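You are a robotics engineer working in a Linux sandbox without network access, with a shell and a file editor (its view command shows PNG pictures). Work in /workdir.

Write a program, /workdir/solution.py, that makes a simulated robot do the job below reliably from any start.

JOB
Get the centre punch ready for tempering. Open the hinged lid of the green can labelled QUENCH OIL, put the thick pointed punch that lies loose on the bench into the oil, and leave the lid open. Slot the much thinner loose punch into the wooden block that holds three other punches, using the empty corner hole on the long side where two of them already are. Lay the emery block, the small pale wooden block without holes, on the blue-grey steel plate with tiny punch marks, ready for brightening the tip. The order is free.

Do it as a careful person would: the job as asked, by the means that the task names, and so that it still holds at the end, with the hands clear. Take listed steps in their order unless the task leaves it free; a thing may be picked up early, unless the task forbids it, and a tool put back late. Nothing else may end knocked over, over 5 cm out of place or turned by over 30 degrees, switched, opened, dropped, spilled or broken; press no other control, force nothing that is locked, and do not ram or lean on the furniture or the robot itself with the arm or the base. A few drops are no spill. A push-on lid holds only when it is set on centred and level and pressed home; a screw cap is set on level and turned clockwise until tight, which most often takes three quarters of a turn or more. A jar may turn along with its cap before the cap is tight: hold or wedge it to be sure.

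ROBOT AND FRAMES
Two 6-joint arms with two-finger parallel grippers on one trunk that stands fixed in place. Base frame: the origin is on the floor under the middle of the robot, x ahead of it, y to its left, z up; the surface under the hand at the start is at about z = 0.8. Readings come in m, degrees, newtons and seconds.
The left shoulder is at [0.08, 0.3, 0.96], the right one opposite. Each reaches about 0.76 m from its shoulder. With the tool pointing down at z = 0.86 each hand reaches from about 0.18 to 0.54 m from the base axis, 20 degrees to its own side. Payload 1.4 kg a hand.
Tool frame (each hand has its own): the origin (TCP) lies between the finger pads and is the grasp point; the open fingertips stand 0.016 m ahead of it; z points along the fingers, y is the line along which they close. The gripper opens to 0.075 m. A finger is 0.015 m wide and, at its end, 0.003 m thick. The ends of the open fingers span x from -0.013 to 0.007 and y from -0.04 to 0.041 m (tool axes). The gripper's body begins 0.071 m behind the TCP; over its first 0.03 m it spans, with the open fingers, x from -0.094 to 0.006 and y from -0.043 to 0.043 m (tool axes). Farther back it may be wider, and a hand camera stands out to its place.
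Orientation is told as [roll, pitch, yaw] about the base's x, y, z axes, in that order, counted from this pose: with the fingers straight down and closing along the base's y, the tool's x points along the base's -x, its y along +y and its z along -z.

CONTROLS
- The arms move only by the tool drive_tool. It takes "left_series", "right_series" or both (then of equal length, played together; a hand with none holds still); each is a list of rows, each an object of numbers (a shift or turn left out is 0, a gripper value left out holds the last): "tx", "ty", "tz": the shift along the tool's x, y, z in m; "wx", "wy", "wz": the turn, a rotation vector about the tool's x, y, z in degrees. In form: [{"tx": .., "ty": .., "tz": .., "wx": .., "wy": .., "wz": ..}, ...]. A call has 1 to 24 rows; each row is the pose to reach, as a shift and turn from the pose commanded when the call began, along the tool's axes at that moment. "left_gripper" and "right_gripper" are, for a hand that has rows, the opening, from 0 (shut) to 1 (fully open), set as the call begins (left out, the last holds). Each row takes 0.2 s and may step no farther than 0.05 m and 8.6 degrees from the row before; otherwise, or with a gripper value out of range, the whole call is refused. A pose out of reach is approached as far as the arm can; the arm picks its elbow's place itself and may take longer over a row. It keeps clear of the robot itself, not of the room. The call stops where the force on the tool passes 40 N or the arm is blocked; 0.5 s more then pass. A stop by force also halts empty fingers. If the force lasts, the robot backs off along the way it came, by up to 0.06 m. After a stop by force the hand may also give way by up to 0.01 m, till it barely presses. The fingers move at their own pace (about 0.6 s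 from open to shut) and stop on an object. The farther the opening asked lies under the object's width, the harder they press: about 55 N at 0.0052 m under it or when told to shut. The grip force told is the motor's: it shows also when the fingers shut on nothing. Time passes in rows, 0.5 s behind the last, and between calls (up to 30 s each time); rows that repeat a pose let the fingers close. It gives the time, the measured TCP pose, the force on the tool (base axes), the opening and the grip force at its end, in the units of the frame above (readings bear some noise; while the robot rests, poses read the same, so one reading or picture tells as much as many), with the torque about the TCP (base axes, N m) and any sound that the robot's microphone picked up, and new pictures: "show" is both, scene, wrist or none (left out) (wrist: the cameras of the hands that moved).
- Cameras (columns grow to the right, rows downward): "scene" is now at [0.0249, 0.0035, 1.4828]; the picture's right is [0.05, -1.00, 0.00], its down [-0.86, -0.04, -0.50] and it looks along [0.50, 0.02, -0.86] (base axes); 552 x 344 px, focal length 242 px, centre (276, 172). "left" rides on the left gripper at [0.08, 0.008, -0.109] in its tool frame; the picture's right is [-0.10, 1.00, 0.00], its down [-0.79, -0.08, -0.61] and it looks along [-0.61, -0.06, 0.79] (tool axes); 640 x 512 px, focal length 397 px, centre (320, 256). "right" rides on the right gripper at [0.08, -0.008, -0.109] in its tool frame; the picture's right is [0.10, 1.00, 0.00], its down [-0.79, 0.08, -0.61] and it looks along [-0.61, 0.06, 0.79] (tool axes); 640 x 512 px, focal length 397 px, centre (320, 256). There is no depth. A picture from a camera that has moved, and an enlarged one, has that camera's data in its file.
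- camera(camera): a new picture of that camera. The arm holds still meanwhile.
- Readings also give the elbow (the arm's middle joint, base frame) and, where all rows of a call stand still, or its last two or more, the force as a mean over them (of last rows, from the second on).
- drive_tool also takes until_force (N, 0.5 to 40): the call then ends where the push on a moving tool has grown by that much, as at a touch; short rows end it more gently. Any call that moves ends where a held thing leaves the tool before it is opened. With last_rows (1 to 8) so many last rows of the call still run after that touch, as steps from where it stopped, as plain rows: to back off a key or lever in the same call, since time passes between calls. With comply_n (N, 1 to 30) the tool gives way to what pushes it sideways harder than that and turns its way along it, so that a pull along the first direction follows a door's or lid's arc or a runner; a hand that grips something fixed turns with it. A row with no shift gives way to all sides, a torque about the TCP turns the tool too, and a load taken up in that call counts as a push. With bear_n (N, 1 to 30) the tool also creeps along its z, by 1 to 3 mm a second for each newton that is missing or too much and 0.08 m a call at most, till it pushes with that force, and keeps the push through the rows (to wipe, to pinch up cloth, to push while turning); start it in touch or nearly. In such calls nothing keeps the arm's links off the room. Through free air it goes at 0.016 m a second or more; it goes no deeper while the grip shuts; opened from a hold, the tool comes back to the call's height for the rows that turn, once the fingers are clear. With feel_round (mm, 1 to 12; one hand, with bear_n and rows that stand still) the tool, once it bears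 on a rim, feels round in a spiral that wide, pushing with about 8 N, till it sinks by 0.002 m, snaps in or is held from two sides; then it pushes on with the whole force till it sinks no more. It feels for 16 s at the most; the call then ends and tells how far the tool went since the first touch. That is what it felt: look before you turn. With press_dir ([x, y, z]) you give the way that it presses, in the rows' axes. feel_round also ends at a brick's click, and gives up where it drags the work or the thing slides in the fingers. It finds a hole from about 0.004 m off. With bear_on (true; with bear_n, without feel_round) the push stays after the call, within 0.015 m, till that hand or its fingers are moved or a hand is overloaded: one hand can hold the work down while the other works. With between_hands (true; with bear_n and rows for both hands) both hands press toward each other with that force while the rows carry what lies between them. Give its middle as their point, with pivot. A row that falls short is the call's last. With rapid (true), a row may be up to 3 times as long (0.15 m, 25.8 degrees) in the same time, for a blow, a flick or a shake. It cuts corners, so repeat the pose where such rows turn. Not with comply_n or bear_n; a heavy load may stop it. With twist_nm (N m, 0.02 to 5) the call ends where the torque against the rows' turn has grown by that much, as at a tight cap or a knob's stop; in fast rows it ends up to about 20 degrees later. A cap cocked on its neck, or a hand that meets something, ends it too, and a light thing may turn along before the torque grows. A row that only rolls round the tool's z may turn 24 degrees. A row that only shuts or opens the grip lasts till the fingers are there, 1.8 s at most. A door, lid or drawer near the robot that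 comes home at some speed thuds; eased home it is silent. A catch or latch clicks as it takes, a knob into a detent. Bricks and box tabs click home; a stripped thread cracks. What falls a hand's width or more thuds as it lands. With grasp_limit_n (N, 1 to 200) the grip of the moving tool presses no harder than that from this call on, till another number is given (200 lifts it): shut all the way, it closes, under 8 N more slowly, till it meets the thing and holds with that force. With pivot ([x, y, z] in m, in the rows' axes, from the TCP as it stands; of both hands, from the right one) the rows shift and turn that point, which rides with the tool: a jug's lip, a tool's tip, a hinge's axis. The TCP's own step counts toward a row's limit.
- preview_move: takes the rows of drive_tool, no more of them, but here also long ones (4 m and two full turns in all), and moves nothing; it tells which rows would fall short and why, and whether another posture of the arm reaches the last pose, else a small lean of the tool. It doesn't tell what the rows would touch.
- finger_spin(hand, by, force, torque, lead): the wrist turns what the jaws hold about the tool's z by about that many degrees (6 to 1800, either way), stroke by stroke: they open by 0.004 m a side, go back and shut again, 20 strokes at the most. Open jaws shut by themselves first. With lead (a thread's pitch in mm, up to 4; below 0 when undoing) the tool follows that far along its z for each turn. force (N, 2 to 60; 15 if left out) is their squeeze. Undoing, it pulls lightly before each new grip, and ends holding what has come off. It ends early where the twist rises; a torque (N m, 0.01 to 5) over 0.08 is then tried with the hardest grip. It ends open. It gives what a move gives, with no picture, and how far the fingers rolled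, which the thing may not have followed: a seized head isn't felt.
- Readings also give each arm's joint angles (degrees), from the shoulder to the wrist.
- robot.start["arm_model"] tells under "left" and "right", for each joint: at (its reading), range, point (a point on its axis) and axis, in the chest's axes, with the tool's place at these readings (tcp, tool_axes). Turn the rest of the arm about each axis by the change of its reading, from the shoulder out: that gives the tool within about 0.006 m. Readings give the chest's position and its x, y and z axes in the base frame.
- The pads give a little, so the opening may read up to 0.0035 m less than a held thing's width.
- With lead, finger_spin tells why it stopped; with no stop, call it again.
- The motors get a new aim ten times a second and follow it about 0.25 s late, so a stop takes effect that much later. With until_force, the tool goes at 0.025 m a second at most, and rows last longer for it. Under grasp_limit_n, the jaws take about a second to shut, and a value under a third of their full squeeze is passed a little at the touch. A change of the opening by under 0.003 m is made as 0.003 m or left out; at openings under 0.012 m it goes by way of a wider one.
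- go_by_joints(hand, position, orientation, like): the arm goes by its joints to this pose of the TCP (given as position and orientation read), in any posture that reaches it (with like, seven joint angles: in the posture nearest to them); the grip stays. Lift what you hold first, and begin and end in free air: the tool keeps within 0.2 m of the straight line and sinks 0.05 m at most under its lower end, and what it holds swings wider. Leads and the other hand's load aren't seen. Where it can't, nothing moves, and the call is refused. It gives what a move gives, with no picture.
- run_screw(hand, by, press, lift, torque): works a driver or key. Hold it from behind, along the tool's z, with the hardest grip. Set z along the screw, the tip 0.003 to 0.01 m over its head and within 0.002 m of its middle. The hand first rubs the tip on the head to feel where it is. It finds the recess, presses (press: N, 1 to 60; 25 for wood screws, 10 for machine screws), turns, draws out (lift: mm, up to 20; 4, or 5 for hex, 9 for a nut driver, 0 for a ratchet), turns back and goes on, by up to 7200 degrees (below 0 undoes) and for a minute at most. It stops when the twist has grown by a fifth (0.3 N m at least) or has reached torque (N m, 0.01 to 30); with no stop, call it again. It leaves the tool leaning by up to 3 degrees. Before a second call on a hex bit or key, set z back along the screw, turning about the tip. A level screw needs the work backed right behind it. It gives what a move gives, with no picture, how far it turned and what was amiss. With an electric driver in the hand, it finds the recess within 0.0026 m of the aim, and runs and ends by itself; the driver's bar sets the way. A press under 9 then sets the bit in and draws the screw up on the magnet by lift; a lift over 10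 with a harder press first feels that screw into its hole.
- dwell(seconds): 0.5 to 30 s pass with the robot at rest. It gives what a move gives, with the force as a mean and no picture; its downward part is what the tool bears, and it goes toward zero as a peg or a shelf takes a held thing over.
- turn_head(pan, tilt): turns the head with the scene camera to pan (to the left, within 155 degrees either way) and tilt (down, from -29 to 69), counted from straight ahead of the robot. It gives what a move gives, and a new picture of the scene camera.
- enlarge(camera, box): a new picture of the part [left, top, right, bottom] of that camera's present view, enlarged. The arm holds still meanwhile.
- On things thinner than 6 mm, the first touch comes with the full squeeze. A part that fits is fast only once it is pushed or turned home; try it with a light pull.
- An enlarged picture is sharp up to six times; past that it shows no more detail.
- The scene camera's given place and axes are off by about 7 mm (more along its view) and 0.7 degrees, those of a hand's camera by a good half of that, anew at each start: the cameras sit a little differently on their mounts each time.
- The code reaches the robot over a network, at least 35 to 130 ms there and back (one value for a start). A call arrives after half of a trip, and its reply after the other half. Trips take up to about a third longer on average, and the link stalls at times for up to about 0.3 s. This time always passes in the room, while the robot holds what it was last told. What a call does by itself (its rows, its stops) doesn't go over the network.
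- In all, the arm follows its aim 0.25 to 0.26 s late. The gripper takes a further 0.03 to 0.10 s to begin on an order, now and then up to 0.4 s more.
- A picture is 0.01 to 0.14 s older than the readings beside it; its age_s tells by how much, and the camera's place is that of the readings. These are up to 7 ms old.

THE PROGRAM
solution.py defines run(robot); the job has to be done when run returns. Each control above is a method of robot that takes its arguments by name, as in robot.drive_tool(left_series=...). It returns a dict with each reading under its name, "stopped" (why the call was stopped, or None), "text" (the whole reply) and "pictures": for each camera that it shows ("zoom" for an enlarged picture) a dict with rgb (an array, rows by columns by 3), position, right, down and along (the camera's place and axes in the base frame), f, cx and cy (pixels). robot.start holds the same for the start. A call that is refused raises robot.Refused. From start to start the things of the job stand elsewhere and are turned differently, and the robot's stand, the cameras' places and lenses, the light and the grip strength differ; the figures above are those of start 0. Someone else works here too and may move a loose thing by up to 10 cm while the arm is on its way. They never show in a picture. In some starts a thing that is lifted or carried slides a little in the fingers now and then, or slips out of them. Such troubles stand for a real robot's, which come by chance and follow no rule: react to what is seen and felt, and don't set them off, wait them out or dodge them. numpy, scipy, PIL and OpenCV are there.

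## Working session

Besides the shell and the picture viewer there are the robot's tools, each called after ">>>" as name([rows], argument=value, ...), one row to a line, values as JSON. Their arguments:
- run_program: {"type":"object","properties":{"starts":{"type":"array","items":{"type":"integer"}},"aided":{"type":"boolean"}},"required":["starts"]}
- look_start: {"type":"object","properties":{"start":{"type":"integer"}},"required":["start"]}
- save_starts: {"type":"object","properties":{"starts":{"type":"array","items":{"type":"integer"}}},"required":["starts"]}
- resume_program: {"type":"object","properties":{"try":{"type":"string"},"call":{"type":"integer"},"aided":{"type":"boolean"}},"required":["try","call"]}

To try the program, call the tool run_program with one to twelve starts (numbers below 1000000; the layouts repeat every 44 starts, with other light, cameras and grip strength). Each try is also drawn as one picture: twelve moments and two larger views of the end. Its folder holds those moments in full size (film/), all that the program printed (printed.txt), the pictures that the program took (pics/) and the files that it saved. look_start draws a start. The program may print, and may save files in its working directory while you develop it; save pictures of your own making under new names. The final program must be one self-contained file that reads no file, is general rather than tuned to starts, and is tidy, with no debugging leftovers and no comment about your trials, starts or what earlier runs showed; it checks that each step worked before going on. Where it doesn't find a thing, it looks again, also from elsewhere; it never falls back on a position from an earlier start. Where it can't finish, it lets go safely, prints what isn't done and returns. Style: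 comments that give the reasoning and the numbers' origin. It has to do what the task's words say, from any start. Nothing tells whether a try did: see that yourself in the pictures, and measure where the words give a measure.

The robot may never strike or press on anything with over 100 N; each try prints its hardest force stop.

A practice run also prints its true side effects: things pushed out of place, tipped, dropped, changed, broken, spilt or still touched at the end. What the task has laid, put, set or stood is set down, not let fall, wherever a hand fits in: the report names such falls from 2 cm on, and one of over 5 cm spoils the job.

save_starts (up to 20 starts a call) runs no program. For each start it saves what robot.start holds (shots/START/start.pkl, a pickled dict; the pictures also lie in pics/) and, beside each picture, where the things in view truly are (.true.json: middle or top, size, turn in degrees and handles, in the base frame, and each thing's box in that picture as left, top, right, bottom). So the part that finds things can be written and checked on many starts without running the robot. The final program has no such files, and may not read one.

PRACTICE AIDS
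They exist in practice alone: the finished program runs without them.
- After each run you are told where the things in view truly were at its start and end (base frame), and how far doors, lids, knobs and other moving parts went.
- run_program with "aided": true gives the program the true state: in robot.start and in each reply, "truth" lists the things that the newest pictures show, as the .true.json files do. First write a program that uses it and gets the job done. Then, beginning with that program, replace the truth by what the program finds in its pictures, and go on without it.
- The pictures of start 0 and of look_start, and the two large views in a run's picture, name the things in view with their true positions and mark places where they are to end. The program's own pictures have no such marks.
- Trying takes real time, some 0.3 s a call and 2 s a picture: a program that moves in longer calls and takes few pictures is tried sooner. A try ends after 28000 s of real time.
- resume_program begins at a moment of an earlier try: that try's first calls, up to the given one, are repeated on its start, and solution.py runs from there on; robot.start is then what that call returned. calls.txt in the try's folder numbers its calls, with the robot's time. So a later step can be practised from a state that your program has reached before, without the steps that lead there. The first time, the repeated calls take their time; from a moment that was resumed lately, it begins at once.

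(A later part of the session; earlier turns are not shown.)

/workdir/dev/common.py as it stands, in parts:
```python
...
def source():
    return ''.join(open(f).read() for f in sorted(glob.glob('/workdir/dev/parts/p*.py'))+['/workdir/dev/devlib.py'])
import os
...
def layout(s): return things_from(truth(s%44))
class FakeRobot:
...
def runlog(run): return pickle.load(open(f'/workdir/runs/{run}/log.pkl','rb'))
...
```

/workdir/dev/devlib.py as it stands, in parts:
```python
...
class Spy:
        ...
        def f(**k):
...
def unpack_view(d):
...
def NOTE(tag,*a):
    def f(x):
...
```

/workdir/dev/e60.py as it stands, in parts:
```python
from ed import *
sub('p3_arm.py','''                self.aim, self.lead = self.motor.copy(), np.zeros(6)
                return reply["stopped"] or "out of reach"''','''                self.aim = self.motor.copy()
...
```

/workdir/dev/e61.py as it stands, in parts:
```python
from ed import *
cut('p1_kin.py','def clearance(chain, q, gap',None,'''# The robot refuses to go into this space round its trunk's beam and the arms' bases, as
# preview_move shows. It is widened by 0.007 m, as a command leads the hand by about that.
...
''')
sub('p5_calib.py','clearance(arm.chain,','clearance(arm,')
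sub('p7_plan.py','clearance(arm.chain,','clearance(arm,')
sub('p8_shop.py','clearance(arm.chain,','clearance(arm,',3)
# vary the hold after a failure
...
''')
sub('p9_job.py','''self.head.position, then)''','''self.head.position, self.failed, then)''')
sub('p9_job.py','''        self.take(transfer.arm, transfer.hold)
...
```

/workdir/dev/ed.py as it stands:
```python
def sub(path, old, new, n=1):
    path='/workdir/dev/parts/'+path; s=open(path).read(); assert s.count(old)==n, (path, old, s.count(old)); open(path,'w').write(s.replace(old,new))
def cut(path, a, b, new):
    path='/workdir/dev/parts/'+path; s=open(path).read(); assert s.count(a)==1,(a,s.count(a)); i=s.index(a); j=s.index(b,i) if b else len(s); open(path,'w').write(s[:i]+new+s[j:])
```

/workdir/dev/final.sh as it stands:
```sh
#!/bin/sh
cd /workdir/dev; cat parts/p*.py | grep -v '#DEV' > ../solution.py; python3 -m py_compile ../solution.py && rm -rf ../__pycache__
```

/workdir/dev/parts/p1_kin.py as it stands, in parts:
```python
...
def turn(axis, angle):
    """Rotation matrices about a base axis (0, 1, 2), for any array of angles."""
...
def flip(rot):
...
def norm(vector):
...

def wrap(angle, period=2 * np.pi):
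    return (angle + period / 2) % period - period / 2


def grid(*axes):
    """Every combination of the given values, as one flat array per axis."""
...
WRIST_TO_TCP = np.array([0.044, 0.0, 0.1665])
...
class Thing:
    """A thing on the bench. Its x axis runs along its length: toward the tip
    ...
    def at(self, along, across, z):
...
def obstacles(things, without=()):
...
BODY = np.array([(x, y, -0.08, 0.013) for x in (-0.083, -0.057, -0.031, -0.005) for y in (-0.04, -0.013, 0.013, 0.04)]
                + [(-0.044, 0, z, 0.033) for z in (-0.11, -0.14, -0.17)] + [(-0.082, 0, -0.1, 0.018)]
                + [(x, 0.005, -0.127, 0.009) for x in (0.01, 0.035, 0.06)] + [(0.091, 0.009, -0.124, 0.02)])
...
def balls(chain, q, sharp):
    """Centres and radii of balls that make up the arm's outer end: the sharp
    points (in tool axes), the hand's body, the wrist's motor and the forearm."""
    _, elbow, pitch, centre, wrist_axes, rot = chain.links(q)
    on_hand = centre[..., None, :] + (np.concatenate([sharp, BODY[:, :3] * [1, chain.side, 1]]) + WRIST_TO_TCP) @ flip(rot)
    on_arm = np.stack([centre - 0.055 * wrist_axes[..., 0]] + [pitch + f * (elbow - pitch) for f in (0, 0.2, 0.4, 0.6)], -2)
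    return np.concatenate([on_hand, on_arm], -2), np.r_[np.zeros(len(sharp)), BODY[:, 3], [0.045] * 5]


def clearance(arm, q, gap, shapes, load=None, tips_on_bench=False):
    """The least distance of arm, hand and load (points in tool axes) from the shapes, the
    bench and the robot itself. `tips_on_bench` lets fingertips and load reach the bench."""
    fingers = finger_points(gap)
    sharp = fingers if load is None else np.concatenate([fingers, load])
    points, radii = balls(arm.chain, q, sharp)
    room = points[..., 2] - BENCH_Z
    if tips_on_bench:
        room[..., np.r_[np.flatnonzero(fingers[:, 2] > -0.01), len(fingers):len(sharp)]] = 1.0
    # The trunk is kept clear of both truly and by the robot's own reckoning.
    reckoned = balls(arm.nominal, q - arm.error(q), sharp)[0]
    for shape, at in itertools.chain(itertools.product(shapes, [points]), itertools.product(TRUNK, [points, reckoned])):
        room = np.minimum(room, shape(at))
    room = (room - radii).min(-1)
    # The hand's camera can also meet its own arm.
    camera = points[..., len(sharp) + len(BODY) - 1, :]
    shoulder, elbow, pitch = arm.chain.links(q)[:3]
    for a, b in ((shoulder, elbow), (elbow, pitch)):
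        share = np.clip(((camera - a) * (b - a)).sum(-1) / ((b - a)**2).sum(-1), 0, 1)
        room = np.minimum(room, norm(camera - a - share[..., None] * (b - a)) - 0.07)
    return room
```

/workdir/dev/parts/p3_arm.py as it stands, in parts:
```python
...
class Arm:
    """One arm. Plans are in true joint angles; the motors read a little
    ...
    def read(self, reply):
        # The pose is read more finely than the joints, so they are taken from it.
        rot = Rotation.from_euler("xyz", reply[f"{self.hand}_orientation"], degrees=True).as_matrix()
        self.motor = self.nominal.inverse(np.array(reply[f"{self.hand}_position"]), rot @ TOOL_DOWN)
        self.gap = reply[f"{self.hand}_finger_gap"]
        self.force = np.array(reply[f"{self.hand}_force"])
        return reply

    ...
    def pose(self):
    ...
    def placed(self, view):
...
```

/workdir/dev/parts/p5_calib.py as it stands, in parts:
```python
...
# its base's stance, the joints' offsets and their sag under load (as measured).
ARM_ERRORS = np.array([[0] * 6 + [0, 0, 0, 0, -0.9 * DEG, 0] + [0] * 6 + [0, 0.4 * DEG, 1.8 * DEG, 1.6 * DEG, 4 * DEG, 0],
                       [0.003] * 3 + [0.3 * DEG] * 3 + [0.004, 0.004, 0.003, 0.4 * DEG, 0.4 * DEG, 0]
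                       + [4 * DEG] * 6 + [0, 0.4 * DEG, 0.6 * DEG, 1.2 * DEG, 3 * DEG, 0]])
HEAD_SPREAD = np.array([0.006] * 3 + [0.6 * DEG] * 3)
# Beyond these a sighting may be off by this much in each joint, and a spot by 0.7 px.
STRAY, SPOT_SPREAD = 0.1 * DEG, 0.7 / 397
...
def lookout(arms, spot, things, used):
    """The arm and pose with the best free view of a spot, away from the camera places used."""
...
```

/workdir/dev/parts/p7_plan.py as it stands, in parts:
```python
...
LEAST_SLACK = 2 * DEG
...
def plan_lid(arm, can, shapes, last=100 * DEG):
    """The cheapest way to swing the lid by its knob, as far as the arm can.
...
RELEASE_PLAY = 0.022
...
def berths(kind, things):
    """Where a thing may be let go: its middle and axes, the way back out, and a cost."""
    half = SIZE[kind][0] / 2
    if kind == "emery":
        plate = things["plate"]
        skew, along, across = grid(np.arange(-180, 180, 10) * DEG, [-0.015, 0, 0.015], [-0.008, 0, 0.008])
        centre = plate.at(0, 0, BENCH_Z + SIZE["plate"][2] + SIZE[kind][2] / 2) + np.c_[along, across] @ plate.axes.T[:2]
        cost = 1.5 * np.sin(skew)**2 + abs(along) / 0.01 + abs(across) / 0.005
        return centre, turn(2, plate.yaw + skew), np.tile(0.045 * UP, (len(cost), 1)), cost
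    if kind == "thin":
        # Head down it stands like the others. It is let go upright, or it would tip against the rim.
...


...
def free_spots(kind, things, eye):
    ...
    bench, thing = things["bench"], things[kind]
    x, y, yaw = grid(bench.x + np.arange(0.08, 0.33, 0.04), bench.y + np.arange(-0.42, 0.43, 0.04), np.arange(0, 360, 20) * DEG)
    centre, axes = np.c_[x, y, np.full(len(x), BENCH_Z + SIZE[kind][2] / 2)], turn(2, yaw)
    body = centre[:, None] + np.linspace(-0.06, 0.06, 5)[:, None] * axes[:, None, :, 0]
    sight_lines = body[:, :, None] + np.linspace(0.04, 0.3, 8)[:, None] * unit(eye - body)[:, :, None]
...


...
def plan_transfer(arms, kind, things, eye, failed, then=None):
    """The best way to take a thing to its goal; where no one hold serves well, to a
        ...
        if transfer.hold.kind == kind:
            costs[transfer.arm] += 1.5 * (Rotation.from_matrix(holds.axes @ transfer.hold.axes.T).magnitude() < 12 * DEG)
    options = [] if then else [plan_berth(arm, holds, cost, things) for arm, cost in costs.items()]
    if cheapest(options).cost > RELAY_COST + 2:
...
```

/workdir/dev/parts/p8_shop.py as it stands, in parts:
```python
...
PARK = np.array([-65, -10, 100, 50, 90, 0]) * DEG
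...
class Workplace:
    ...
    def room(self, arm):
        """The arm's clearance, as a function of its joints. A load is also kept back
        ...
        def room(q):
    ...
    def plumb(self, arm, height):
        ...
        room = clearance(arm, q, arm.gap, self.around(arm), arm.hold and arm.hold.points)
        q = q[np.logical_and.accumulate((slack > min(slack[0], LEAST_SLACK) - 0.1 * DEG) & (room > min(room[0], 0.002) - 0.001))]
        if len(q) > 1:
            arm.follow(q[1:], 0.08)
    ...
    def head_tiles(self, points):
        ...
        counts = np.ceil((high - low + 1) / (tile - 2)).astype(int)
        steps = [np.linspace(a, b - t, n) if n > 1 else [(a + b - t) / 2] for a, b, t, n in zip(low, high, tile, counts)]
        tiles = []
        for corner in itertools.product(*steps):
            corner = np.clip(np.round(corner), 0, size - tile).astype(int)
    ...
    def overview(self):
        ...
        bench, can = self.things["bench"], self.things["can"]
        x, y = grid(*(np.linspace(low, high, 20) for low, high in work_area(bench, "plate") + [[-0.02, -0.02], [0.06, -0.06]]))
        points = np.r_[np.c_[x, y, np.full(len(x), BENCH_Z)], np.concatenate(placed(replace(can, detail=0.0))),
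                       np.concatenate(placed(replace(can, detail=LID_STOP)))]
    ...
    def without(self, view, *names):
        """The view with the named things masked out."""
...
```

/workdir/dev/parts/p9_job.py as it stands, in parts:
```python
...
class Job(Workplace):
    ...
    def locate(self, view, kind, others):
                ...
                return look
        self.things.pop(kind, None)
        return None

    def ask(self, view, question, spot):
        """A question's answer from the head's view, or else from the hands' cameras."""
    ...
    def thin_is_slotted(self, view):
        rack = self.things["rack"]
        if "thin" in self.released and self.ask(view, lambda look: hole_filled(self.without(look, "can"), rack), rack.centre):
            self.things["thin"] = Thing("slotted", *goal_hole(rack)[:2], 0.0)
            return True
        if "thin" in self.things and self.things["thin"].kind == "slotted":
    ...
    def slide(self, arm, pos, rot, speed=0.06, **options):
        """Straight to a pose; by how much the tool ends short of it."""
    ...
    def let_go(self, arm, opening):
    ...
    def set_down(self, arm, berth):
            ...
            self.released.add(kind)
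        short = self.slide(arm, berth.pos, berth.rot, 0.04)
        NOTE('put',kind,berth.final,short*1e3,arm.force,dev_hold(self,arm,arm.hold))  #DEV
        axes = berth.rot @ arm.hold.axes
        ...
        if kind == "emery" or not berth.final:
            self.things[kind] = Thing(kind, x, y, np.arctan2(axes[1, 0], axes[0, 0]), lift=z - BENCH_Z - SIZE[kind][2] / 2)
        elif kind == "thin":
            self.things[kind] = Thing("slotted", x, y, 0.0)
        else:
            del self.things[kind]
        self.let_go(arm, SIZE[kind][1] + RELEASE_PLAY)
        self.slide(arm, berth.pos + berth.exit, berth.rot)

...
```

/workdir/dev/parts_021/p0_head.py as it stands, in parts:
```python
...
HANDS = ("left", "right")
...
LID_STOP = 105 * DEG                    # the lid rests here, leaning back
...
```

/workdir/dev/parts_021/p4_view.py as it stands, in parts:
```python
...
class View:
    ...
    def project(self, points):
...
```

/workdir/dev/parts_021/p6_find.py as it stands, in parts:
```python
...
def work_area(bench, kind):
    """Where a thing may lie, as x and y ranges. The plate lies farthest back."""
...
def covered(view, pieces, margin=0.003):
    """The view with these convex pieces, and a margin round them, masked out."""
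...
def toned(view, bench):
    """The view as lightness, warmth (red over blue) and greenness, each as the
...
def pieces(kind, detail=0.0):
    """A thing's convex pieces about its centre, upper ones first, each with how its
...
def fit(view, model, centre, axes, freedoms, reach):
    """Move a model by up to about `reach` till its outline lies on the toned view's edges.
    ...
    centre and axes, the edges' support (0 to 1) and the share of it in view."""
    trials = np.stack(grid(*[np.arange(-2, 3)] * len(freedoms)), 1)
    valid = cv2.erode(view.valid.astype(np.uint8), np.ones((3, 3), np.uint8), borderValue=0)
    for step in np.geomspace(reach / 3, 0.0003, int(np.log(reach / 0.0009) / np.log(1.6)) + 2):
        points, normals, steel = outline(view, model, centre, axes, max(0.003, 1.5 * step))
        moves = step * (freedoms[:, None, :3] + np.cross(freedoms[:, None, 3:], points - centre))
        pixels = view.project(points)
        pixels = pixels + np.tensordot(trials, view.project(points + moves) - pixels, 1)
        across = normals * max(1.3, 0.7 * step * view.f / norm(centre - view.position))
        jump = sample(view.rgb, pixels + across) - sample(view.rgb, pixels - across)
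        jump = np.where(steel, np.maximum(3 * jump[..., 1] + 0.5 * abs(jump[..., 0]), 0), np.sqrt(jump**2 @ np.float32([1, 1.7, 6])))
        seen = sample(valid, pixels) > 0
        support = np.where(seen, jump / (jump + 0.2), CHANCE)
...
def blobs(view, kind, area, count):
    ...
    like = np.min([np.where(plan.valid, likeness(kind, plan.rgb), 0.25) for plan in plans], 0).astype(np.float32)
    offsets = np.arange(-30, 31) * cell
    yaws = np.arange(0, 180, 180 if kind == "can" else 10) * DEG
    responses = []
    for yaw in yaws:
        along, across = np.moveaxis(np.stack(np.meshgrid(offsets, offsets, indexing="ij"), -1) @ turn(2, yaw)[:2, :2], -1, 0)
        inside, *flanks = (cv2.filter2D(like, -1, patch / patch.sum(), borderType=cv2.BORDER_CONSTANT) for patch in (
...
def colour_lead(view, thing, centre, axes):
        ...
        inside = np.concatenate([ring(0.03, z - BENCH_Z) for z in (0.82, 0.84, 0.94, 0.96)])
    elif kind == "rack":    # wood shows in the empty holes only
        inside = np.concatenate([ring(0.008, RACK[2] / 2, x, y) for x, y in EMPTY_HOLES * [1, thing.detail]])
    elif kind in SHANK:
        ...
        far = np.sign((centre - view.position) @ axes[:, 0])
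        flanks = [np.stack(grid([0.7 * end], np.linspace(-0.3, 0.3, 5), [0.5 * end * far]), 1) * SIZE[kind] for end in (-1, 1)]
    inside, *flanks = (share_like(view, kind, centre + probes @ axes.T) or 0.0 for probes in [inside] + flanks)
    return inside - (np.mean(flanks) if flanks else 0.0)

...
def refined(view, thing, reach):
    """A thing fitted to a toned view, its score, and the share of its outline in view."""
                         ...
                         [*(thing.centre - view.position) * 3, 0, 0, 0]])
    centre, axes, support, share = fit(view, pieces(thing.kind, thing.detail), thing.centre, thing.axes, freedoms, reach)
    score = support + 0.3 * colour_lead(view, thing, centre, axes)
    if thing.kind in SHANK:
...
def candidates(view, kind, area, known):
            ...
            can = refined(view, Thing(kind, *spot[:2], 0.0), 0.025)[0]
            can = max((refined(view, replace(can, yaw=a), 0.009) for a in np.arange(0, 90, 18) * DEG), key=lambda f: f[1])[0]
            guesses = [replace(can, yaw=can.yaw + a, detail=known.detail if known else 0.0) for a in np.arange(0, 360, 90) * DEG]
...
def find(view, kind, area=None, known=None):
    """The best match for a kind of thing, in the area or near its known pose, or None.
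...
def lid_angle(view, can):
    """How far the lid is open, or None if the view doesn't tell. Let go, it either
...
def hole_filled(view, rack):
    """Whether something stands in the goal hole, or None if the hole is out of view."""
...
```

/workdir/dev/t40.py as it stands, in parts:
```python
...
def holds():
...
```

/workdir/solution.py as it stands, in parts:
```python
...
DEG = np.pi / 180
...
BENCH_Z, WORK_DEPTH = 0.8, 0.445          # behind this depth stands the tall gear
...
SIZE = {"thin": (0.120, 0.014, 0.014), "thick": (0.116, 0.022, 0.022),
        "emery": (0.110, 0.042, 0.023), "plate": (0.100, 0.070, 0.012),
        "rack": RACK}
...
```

```bash
cd /workdir/dev && cat > e62.py <<'E'
from ed import *
sub('p1_kin.py','''def wrap(angle, period=2 * np.pi):
    return (angle + period / 2) % period - period / 2


''','')
open('devlib.py','a').write('''
def wrap(angle, period=2 * np.pi):
    return (angle + period / 2) % period - period / 2
''')
cut('p1_kin.py','    on_hand = centre[..., None, :] + (np.concatenate([sharp, BODY','\n\n\ndef clearance','''    on_hand = (np.concatenate([sharp, BODY[:, :3] * [1, chain.side, 1]]) + WRIST_TO_TCP) @ flip(rot)
    on_arm = [centre - 0.055 * wrist_axes[..., 0]] + [pitch + f * (elbow - pitch) for f in (0, 0.2, 0.4, 0.6)]
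    return (np.concatenate([centre[..., None, :] + on_hand, np.stack(on_arm, -2)], -2),
            np.r_[np.zeros(len(sharp)), BODY[:, 3], [0.045] * len(on_arm)])''')
cut('p5_calib.py','ARM_ERRORS = np.array(','HEAD_SPREAD =','''ARM_ERRORS = np.array([
    [0] * 6 + [0, 0, 0, 0, -0.9 * DEG, 0] + [0] * 6 + [0, 0.4 * DEG, 1.8 * DEG, 1.6 * DEG, 4 * DEG, 0],
    [0.003] * 3 + [0.3 * DEG] * 3 + [0.004, 0.004, 0.003, 0.4 * DEG, 0.4 * DEG, 0]
    + [4 * DEG] * 6 + [0, 0.4 * DEG, 0.6 * DEG, 1.2 * DEG, 3 * DEG, 0]])
''')
sub('p6_find.py','''        jump = np.where(steel, np.maximum(3 * jump[..., 1] + 0.5 * abs(jump[..., 0]), 0), np.sqrt(jump**2 @ np.float32([1, 1.7, 6])))
''','''        # Warmth and greenness vary less than lightness does, so their steps weigh more.
        bluer_inside = np.maximum(3 * jump[..., 1] + 0.5 * abs(jump[..., 0]), 0)
        jump = np.where(steel, bluer_inside, np.sqrt(jump**2 @ np.float32([1, 1.7, 6])))
''')
sub('p6_find.py','''    offsets = np.arange(-30, 31) * cell
''','''    offsets = np.moveaxis(np.mgrid[-30:31, -30:31], 0, -1) * cell
''')
sub('p6_find.py','''np.moveaxis(np.stack(np.meshgrid(offsets, offsets, indexing="ij"), -1) @ turn(2, yaw)[:2, :2], -1, 0)''','''np.moveaxis(offsets @ turn(2, yaw)[:2, :2], -1, 0)''')
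sub('p6_find.py','''        flanks = [np.stack(grid([0.7 * end], np.linspace(-0.3, 0.3, 5), [0.5 * end * far]), 1) * SIZE[kind] for end in (-1, 1)]
''','''        flanks = [np.stack(grid([0.7 * end], np.linspace(-0.3, 0.3, 5), [0.5 * end * far]), 1) * SIZE[kind]
                  for end in (-1, 1)]
''')
sub('p6_find.py','''    centre, axes, support, share = fit(view, pieces(thing.kind, thing.detail), thing.centre, thing.axes, freedoms, reach)
''','''    model = pieces(thing.kind, thing.detail)
    centre, axes, support, share = fit(view, model, thing.centre, thing.axes, freedoms, reach)
''')
cut('p6_find.py','''            can = max((refined(view, replace(can, yaw=a), 0.009)''','''        elif kind == "rack":
            guesses''','''            feet = [refined(view, replace(can, yaw=a), 0.009) for a in np.arange(0, 90, 18) * DEG]
            can = replace(max(feet, key=lambda foot: foot[1])[0], detail=known.detail if known else 0.0)
            guesses = [replace(can, yaw=can.yaw + a) for a in np.arange(0, 360, 90) * DEG]
''')
sub('p7_plan.py','''        centre = plate.at(0, 0, BENCH_Z + SIZE["plate"][2] + SIZE[kind][2] / 2) + np.c_[along, across] @ plate.axes.T[:2]
''','''        middle = plate.at(0, 0, BENCH_Z + SIZE["plate"][2] + SIZE[kind][2] / 2)
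        centre = middle + np.c_[along, across] @ plate.axes.T[:2]
''')
sub('p7_plan.py','''    x, y, yaw = grid(bench.x + np.arange(0.08, 0.33, 0.04), bench.y + np.arange(-0.42, 0.43, 0.04), np.arange(0, 360, 20) * DEG)
''','''    x, y, yaw = grid(bench.x + np.arange(0.08, 0.33, 0.04), bench.y + np.arange(-0.42, 0.43, 0.04),
                     np.arange(0, 360, 20) * DEG)
''')
sub('p7_plan.py','''            costs[transfer.arm] += 1.5 * (Rotation.from_matrix(holds.axes @ transfer.hold.axes.T).magnitude() < 12 * DEG)
''','''            alike = Rotation.from_matrix(holds.axes @ transfer.hold.axes.T).magnitude() < 12 * DEG
            costs[transfer.arm] += 1.5 * alike
''')
sub('p8_shop.py','''        q = q[np.logical_and.accumulate((slack > min(slack[0], LEAST_SLACK) - 0.1 * DEG) & (room > min(room[0], 0.002) - 0.001))]
''','''        free = (slack > min(slack[0], LEAST_SLACK) - 0.1 * DEG) & (room > min(room[0], 0.002) - 0.001)
        q = q[np.logical_and.accumulate(free)]
''')
sub('p8_shop.py','''        steps = [np.linspace(a, b - t, n) if n > 1 else [(a + b - t) / 2] for a, b, t, n in zip(low, high, tile, counts)]
''','''        steps = [np.linspace(a, b - t, n) if n > 1 else [(a + b - t) / 2]
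                 for a, b, t, n in zip(low, high, tile, counts)]
''')
sub('p8_shop.py','''        x, y = grid(*(np.linspace(low, high, 20) for low, high in work_area(bench, "plate") + [[-0.02, -0.02], [0.06, -0.06]]))
''','''        area = work_area(bench, "plate") + [[-0.02, -0.02], [0.06, -0.06]]
        x, y = grid(*(np.linspace(low, high, 20) for low, high in area))
''')
sub('p9_job.py','''        if "thin" in self.released and self.ask(view, lambda look: hole_filled(self.without(look, "can"), rack), rack.centre):
''','''        if "thin" in self.released and self.ask(
                view, lambda look: hole_filled(self.without(look, "can"), rack), rack.centre):
''')
sub('p9_job.py','''            self.things[kind] = Thing(kind, x, y, np.arctan2(axes[1, 0], axes[0, 0]), lift=z - BENCH_Z - SIZE[kind][2] / 2)
''','''            yaw = np.arctan2(axes[1, 0], axes[0, 0])
            self.things[kind] = Thing(kind, x, y, yaw, lift=z - BENCH_Z - SIZE[kind][2] / 2)
''')
sub('p9_job.py','''        short = self.slide(arm, berth.pos, berth.rot, 0.04)
        NOTE('put',kind,berth.final,short*1e3,''','''        self.slide(arm, berth.pos, berth.rot, 0.04)
        NOTE('put',kind,berth.final,(berth.pos-arm.pose[0])*1e3,''')
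sub('p3_arm.py','''reply[f"{self.hand}_force"])
''','''reply[f"{self.hand}_force"])  #DEV
''')
sub('p9_job.py','''                del self.things[kind]
                self.let_go(arm, SIZE[kind][1] + RELEASE_PLAY)
                self.plumb''','''                self.things.pop(kind, None)
                self.let_go(arm, SIZE[kind][1] + RELEASE_PLAY)
                self.plumb''')
E
python3 e62.py && ./final.sh && python3 lint.py && awk 'length>120' ../solution.py
cat > t53.py <<'E'
from common import *
import traceback,warnings,collections
warnings.simplefilter('error')
rng=np.random.default_rng(0); errs=collections.Counter(); n=0
for run in ('024_start39','022_start42','022_start40'):
    for e in runlog(run):
        if e[0]!='look': continue
        things={k:Thing(**t) for k,t in e[4].items()}; view=toned(unpack_view(e[2]),things['bench'])
        for _ in range(12):
            kind=rng.choice(['thin','thick','emery','plate','can','rack']); t=Thing(kind,rng.uniform(0.2,0.9),rng.uniform(-0.6,0.7),rng.uniform(-3,3),{'rack':-1.0,'can':rng.choice([0,1.8])}.get(kind,0.0))
            n+=1
            try:
                v=covered(view,placed(replace(t,x=t.x+0.1)))
                r=find(v,kind,None,t)
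                if kind=='can': lid_angle(v,t)
                if kind=='rack': hole_filled(v,t)
            except Exception as x:
                errs[(type(x).__name__,str(x)[:80],[f.name for f in traceback.extract_tb(x.__traceback__)][-4:].__repr__())]+=1
print(n); [print(k,v) for k,v in errs.items()]
E
time python3 t53.py
```

```text
unused def __getitem__
undefined set()
attr never read set()
312
('error', 'OpenCV(4.12.0) /io/opencv/modules/imgproc/src/imgwarp.cpp:1703: error: (-215:Ass', "['find', 'refined', 'fit', 'sample']") 36
('error', 'OpenCV(4.12.0) /io/opencv/modules/imgproc/src/imgwarp.cpp:1703: error: (-215:Ass', "['lid_angle', 'support', 'fit', 'sample']") 3Exception ignored in: <_io.FileIO name='/workdir/runs/024_start39/log.pkl' mode='rb' closefd=True>
Traceback (most recent call last):
  File "/workdir/dev/common.py", line 16, in runlog
    def runlog(run): return pickle.load(open(f'/workdir/runs/{run}/log.pkl','rb'))
ResourceWarning: unclosed file <_io.BufferedReader name='/workdir/runs/024_start39/log.pkl'>
Exception ignored in: <_io.FileIO name='/workdir/runs/022_start42/log.pkl' mode='rb' closefd=True>
Traceback (most recent call last):
  File "/workdir/dev/common.py", line 16, in runlog
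    def runlog(run): return pickle.load(open(f'/workdir/runs/{run}/log.pkl','rb'))
ResourceWarning: unclosed file <_io.BufferedReader name='/workdir/runs/022_start42/log.pkl'>
Exception ignored in: <_io.FileIO name='/workdir/runs/022_start40/log.pkl' mode='rb' closefd=True>
Traceback (most recent call last):
  File "/workdir/dev/common.py", line 16, in runlog
    def runlog(run): return pickle.load(open(f'/workdir/runs/{run}/log.pkl','rb'))
ResourceWarning: unclosed file <_io.BufferedReader name='/workdir/runs/022_start40/log.pkl'>

real	3m24.144s
user	5m9.180s
sys	0m40.654s
```

```bash
cd /workdir/dev && python3 - <<'E'
from ed import *
sub('p6_find.py','''    trials = np.stack(grid(*[np.arange(-2, 3)] * len(freedoms)), 1)
''','''    if norm(view.project(centre) - view.centre) > 3 * view.f:     # far to the side, or behind the camera
        return centre, axes, 0.0, 0.0
    trials = np.stack(grid(*[np.arange(-2, 3)] * len(freedoms)), 1)
''')
E
sed -i "s/^warnings.simplefilter('error')/warnings.simplefilter('error',RuntimeWarning)/" t53.py
cat > t54.py <<'E'
from common import *
import traceback,warnings,collections
warnings.simplefilter('error',RuntimeWarning)
arms=[Arm(FakeRobot(0),h) for h in HANDS]; EYE=np.array([0.03,0,1.49]); rng=np.random.default_rng(1); errs=collections.Counter(); res=collections.Counter()
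for s in range(44):
    W=layout(s); k=['emery','thin','thick'][s%3]; b=W['bench']
    W[k]=Thing(k,b.x+rng.uniform(0,0.45),b.y+rng.uniform(-0.5,0.5),rng.uniform(-3,3))
    W['can'].detail=rng.choice([0,78*DEG,LID_STOP])
    for a in arms: a.motor=PARK.copy()
    jobs={'plan':lambda:plan_transfer(arms,k,W,EYE,[]).arm,'then':lambda:plan_transfer(arms,k,W,EYE,[],W).arm,'look':lambda:lookout(arms,W[k].centre,W,[]),'far':lambda:lookout(arms,np.array([1.3,0.9,0.8]),W,[]),
      'lid':lambda:W['can'].detail>1.5 or plan_lid(arms[s%2],W['can'],obstacles(W,['can']))[0]<np.inf}
    for n,f in jobs.items():
        try: res[n,bool(f())]+=1
        except Trouble: res[n,'trouble']+=1
        except Exception as x: errs[(n,type(x).__name__,str(x)[:80],repr([f.name for f in traceback.extract_tb(x.__traceback__)][-4:]))]+=1
print(res); [print(k,v) for k,v in errs.items()]
E
(OMP_NUM_THREADS=1 python3 t53.py 2>&1 | tail -5) & OMP_NUM_THREADS=1 python3 t54.py; wait
```

```text
312
('error', 'OpenCV(4.12.0) /io/opencv/modules/imgproc/src/imgwarp.cpp:1703: error: (-215:Ass', "['find', 'refined', 'fit', 'sample']") 6
('error', 'OpenCV(4.12.0) /io/opencv/modules/imgproc/src/imgwarp.cpp:1703: error: (-215:Ass', "['lid_angle', 'support', 'fit', 'sample']") 2
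Counter({('look', True): 44, ('far', 'trouble'): 44, ('lid', True): 39, ('plan', True): 27, ('then', True): 27, ('plan', False): 17, ('then', False): 17, ('lid', False): 5})
```

```bash
cd /workdir/dev && sed -i 's/errs\[(type(x).__name__,str(x)\[:80\]/errs[(kind,str(x)[60:200]/' t53.py && python3 - <<'E'
from ed import *
sub('p6_find.py','''    if norm(view.project(centre) - view.centre) > 3 * view.f:     # far to the side, or behind the camera
        return centre, axes, 0.0, 0.0
''','')
sub('p6_find.py','''        moves = step * (freedoms[:, None, :3] + np.cross(freedoms[:, None, 3:], points - centre))
        pixels = view.project(points)
''','''        pixels = view.project(points)
        if not (abs(pixels - view.centre) < 2 * view.f).all(-1).any():     # far to the side, or behind the camera
            return centre, axes, 0.0, 0.0
        moves = step * (freedoms[:, None, :3] + np.cross(freedoms[:, None, 3:], points - centre))
''')
E
time python3 t53.py 2>&1 | tail -5
```

```text
312
real	1m9.761s
user	1m59.144s
sys	0m8.773s
```

```bash
cd /workdir/dev && ./final.sh && python3 lint.py && awk 'length>120' ../solution.py; grep -n -i -E "open\(|pickle|truth|NOTE|LOG|dev_|start [0-9]|trial" ../solution.py; grep -n -B1 -A1 -P '^\s+$' ../solution.py | head; cp ../solution.py final_v1.py; tail -32 ../solution.py
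```

```text
unused def __getitem__
undefined set()
attr never read set()
680:        grey, weight = np.log(self.rgb.mean(-1) + 10), self.valid.astype(np.float32)
853:    profile = np.median(np.log(plan.rgb.mean(-1) + 6), 1)
878:    log of its ratio to the bare bench, which takes out exposure and colour cast."""
880:    tones = blur(np.log(view.rgb.astype(np.float32) + 6) @ mix, 0.6)
983:    trials = np.stack(grid(*[np.arange(-2, 3)] * len(freedoms)), 1)
985:    for step in np.geomspace(reach / 3, 0.0003, int(np.log(reach / 0.0009) / np.log(1.6)) + 2):
991:        pixels = pixels + np.tensordot(trials, view.project(points + moves) - pixels, 1)
999:        best = (support.mean(1) - 1e-4 * norm(trials)).argmax()
1000:        change = step * trials[best] @ freedoms
1536:        q = q[np.logical_and.accumulate(free)]
1727:    def lid_is_open(self, view):
1775:        state = {"lid": self.lid_is_open(view)}

    def work(self):
        """Look, do a step, and look again, till nothing is left to try."""
        tries = dict.fromkeys(STEPS, 0)
        for _ in range(len(STEPS) * MOST_TRIES):
            try:
                self.empty_hands()
                self.survey()
                step = self.next_step(tries)
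                if not step:
                    return
                # A thing that a whole search has missed uses up a turn.
                tries[step] += 1 if step == "lid" or step in self.things else 3
                if step == "lid":
                    self.open_lid()
                else:
                    self.move(step, self.plan(step, self.things))
            except (Trouble, self.robot.Refused) as trouble:
                print("Looking again:", trouble)
        self.empty_hands()
        self.survey()


def run(robot):
    job = Job(robot)
    try:
        job.prepare()
        job.work()
    except (Trouble, robot.Refused) as trouble:
        print("Giving up:", trouble)
    missing = [text for step, text in STEPS.items() if step not in job.done]
    print("Not done: " + "; ".join(missing) if missing else "The job is done.")
```

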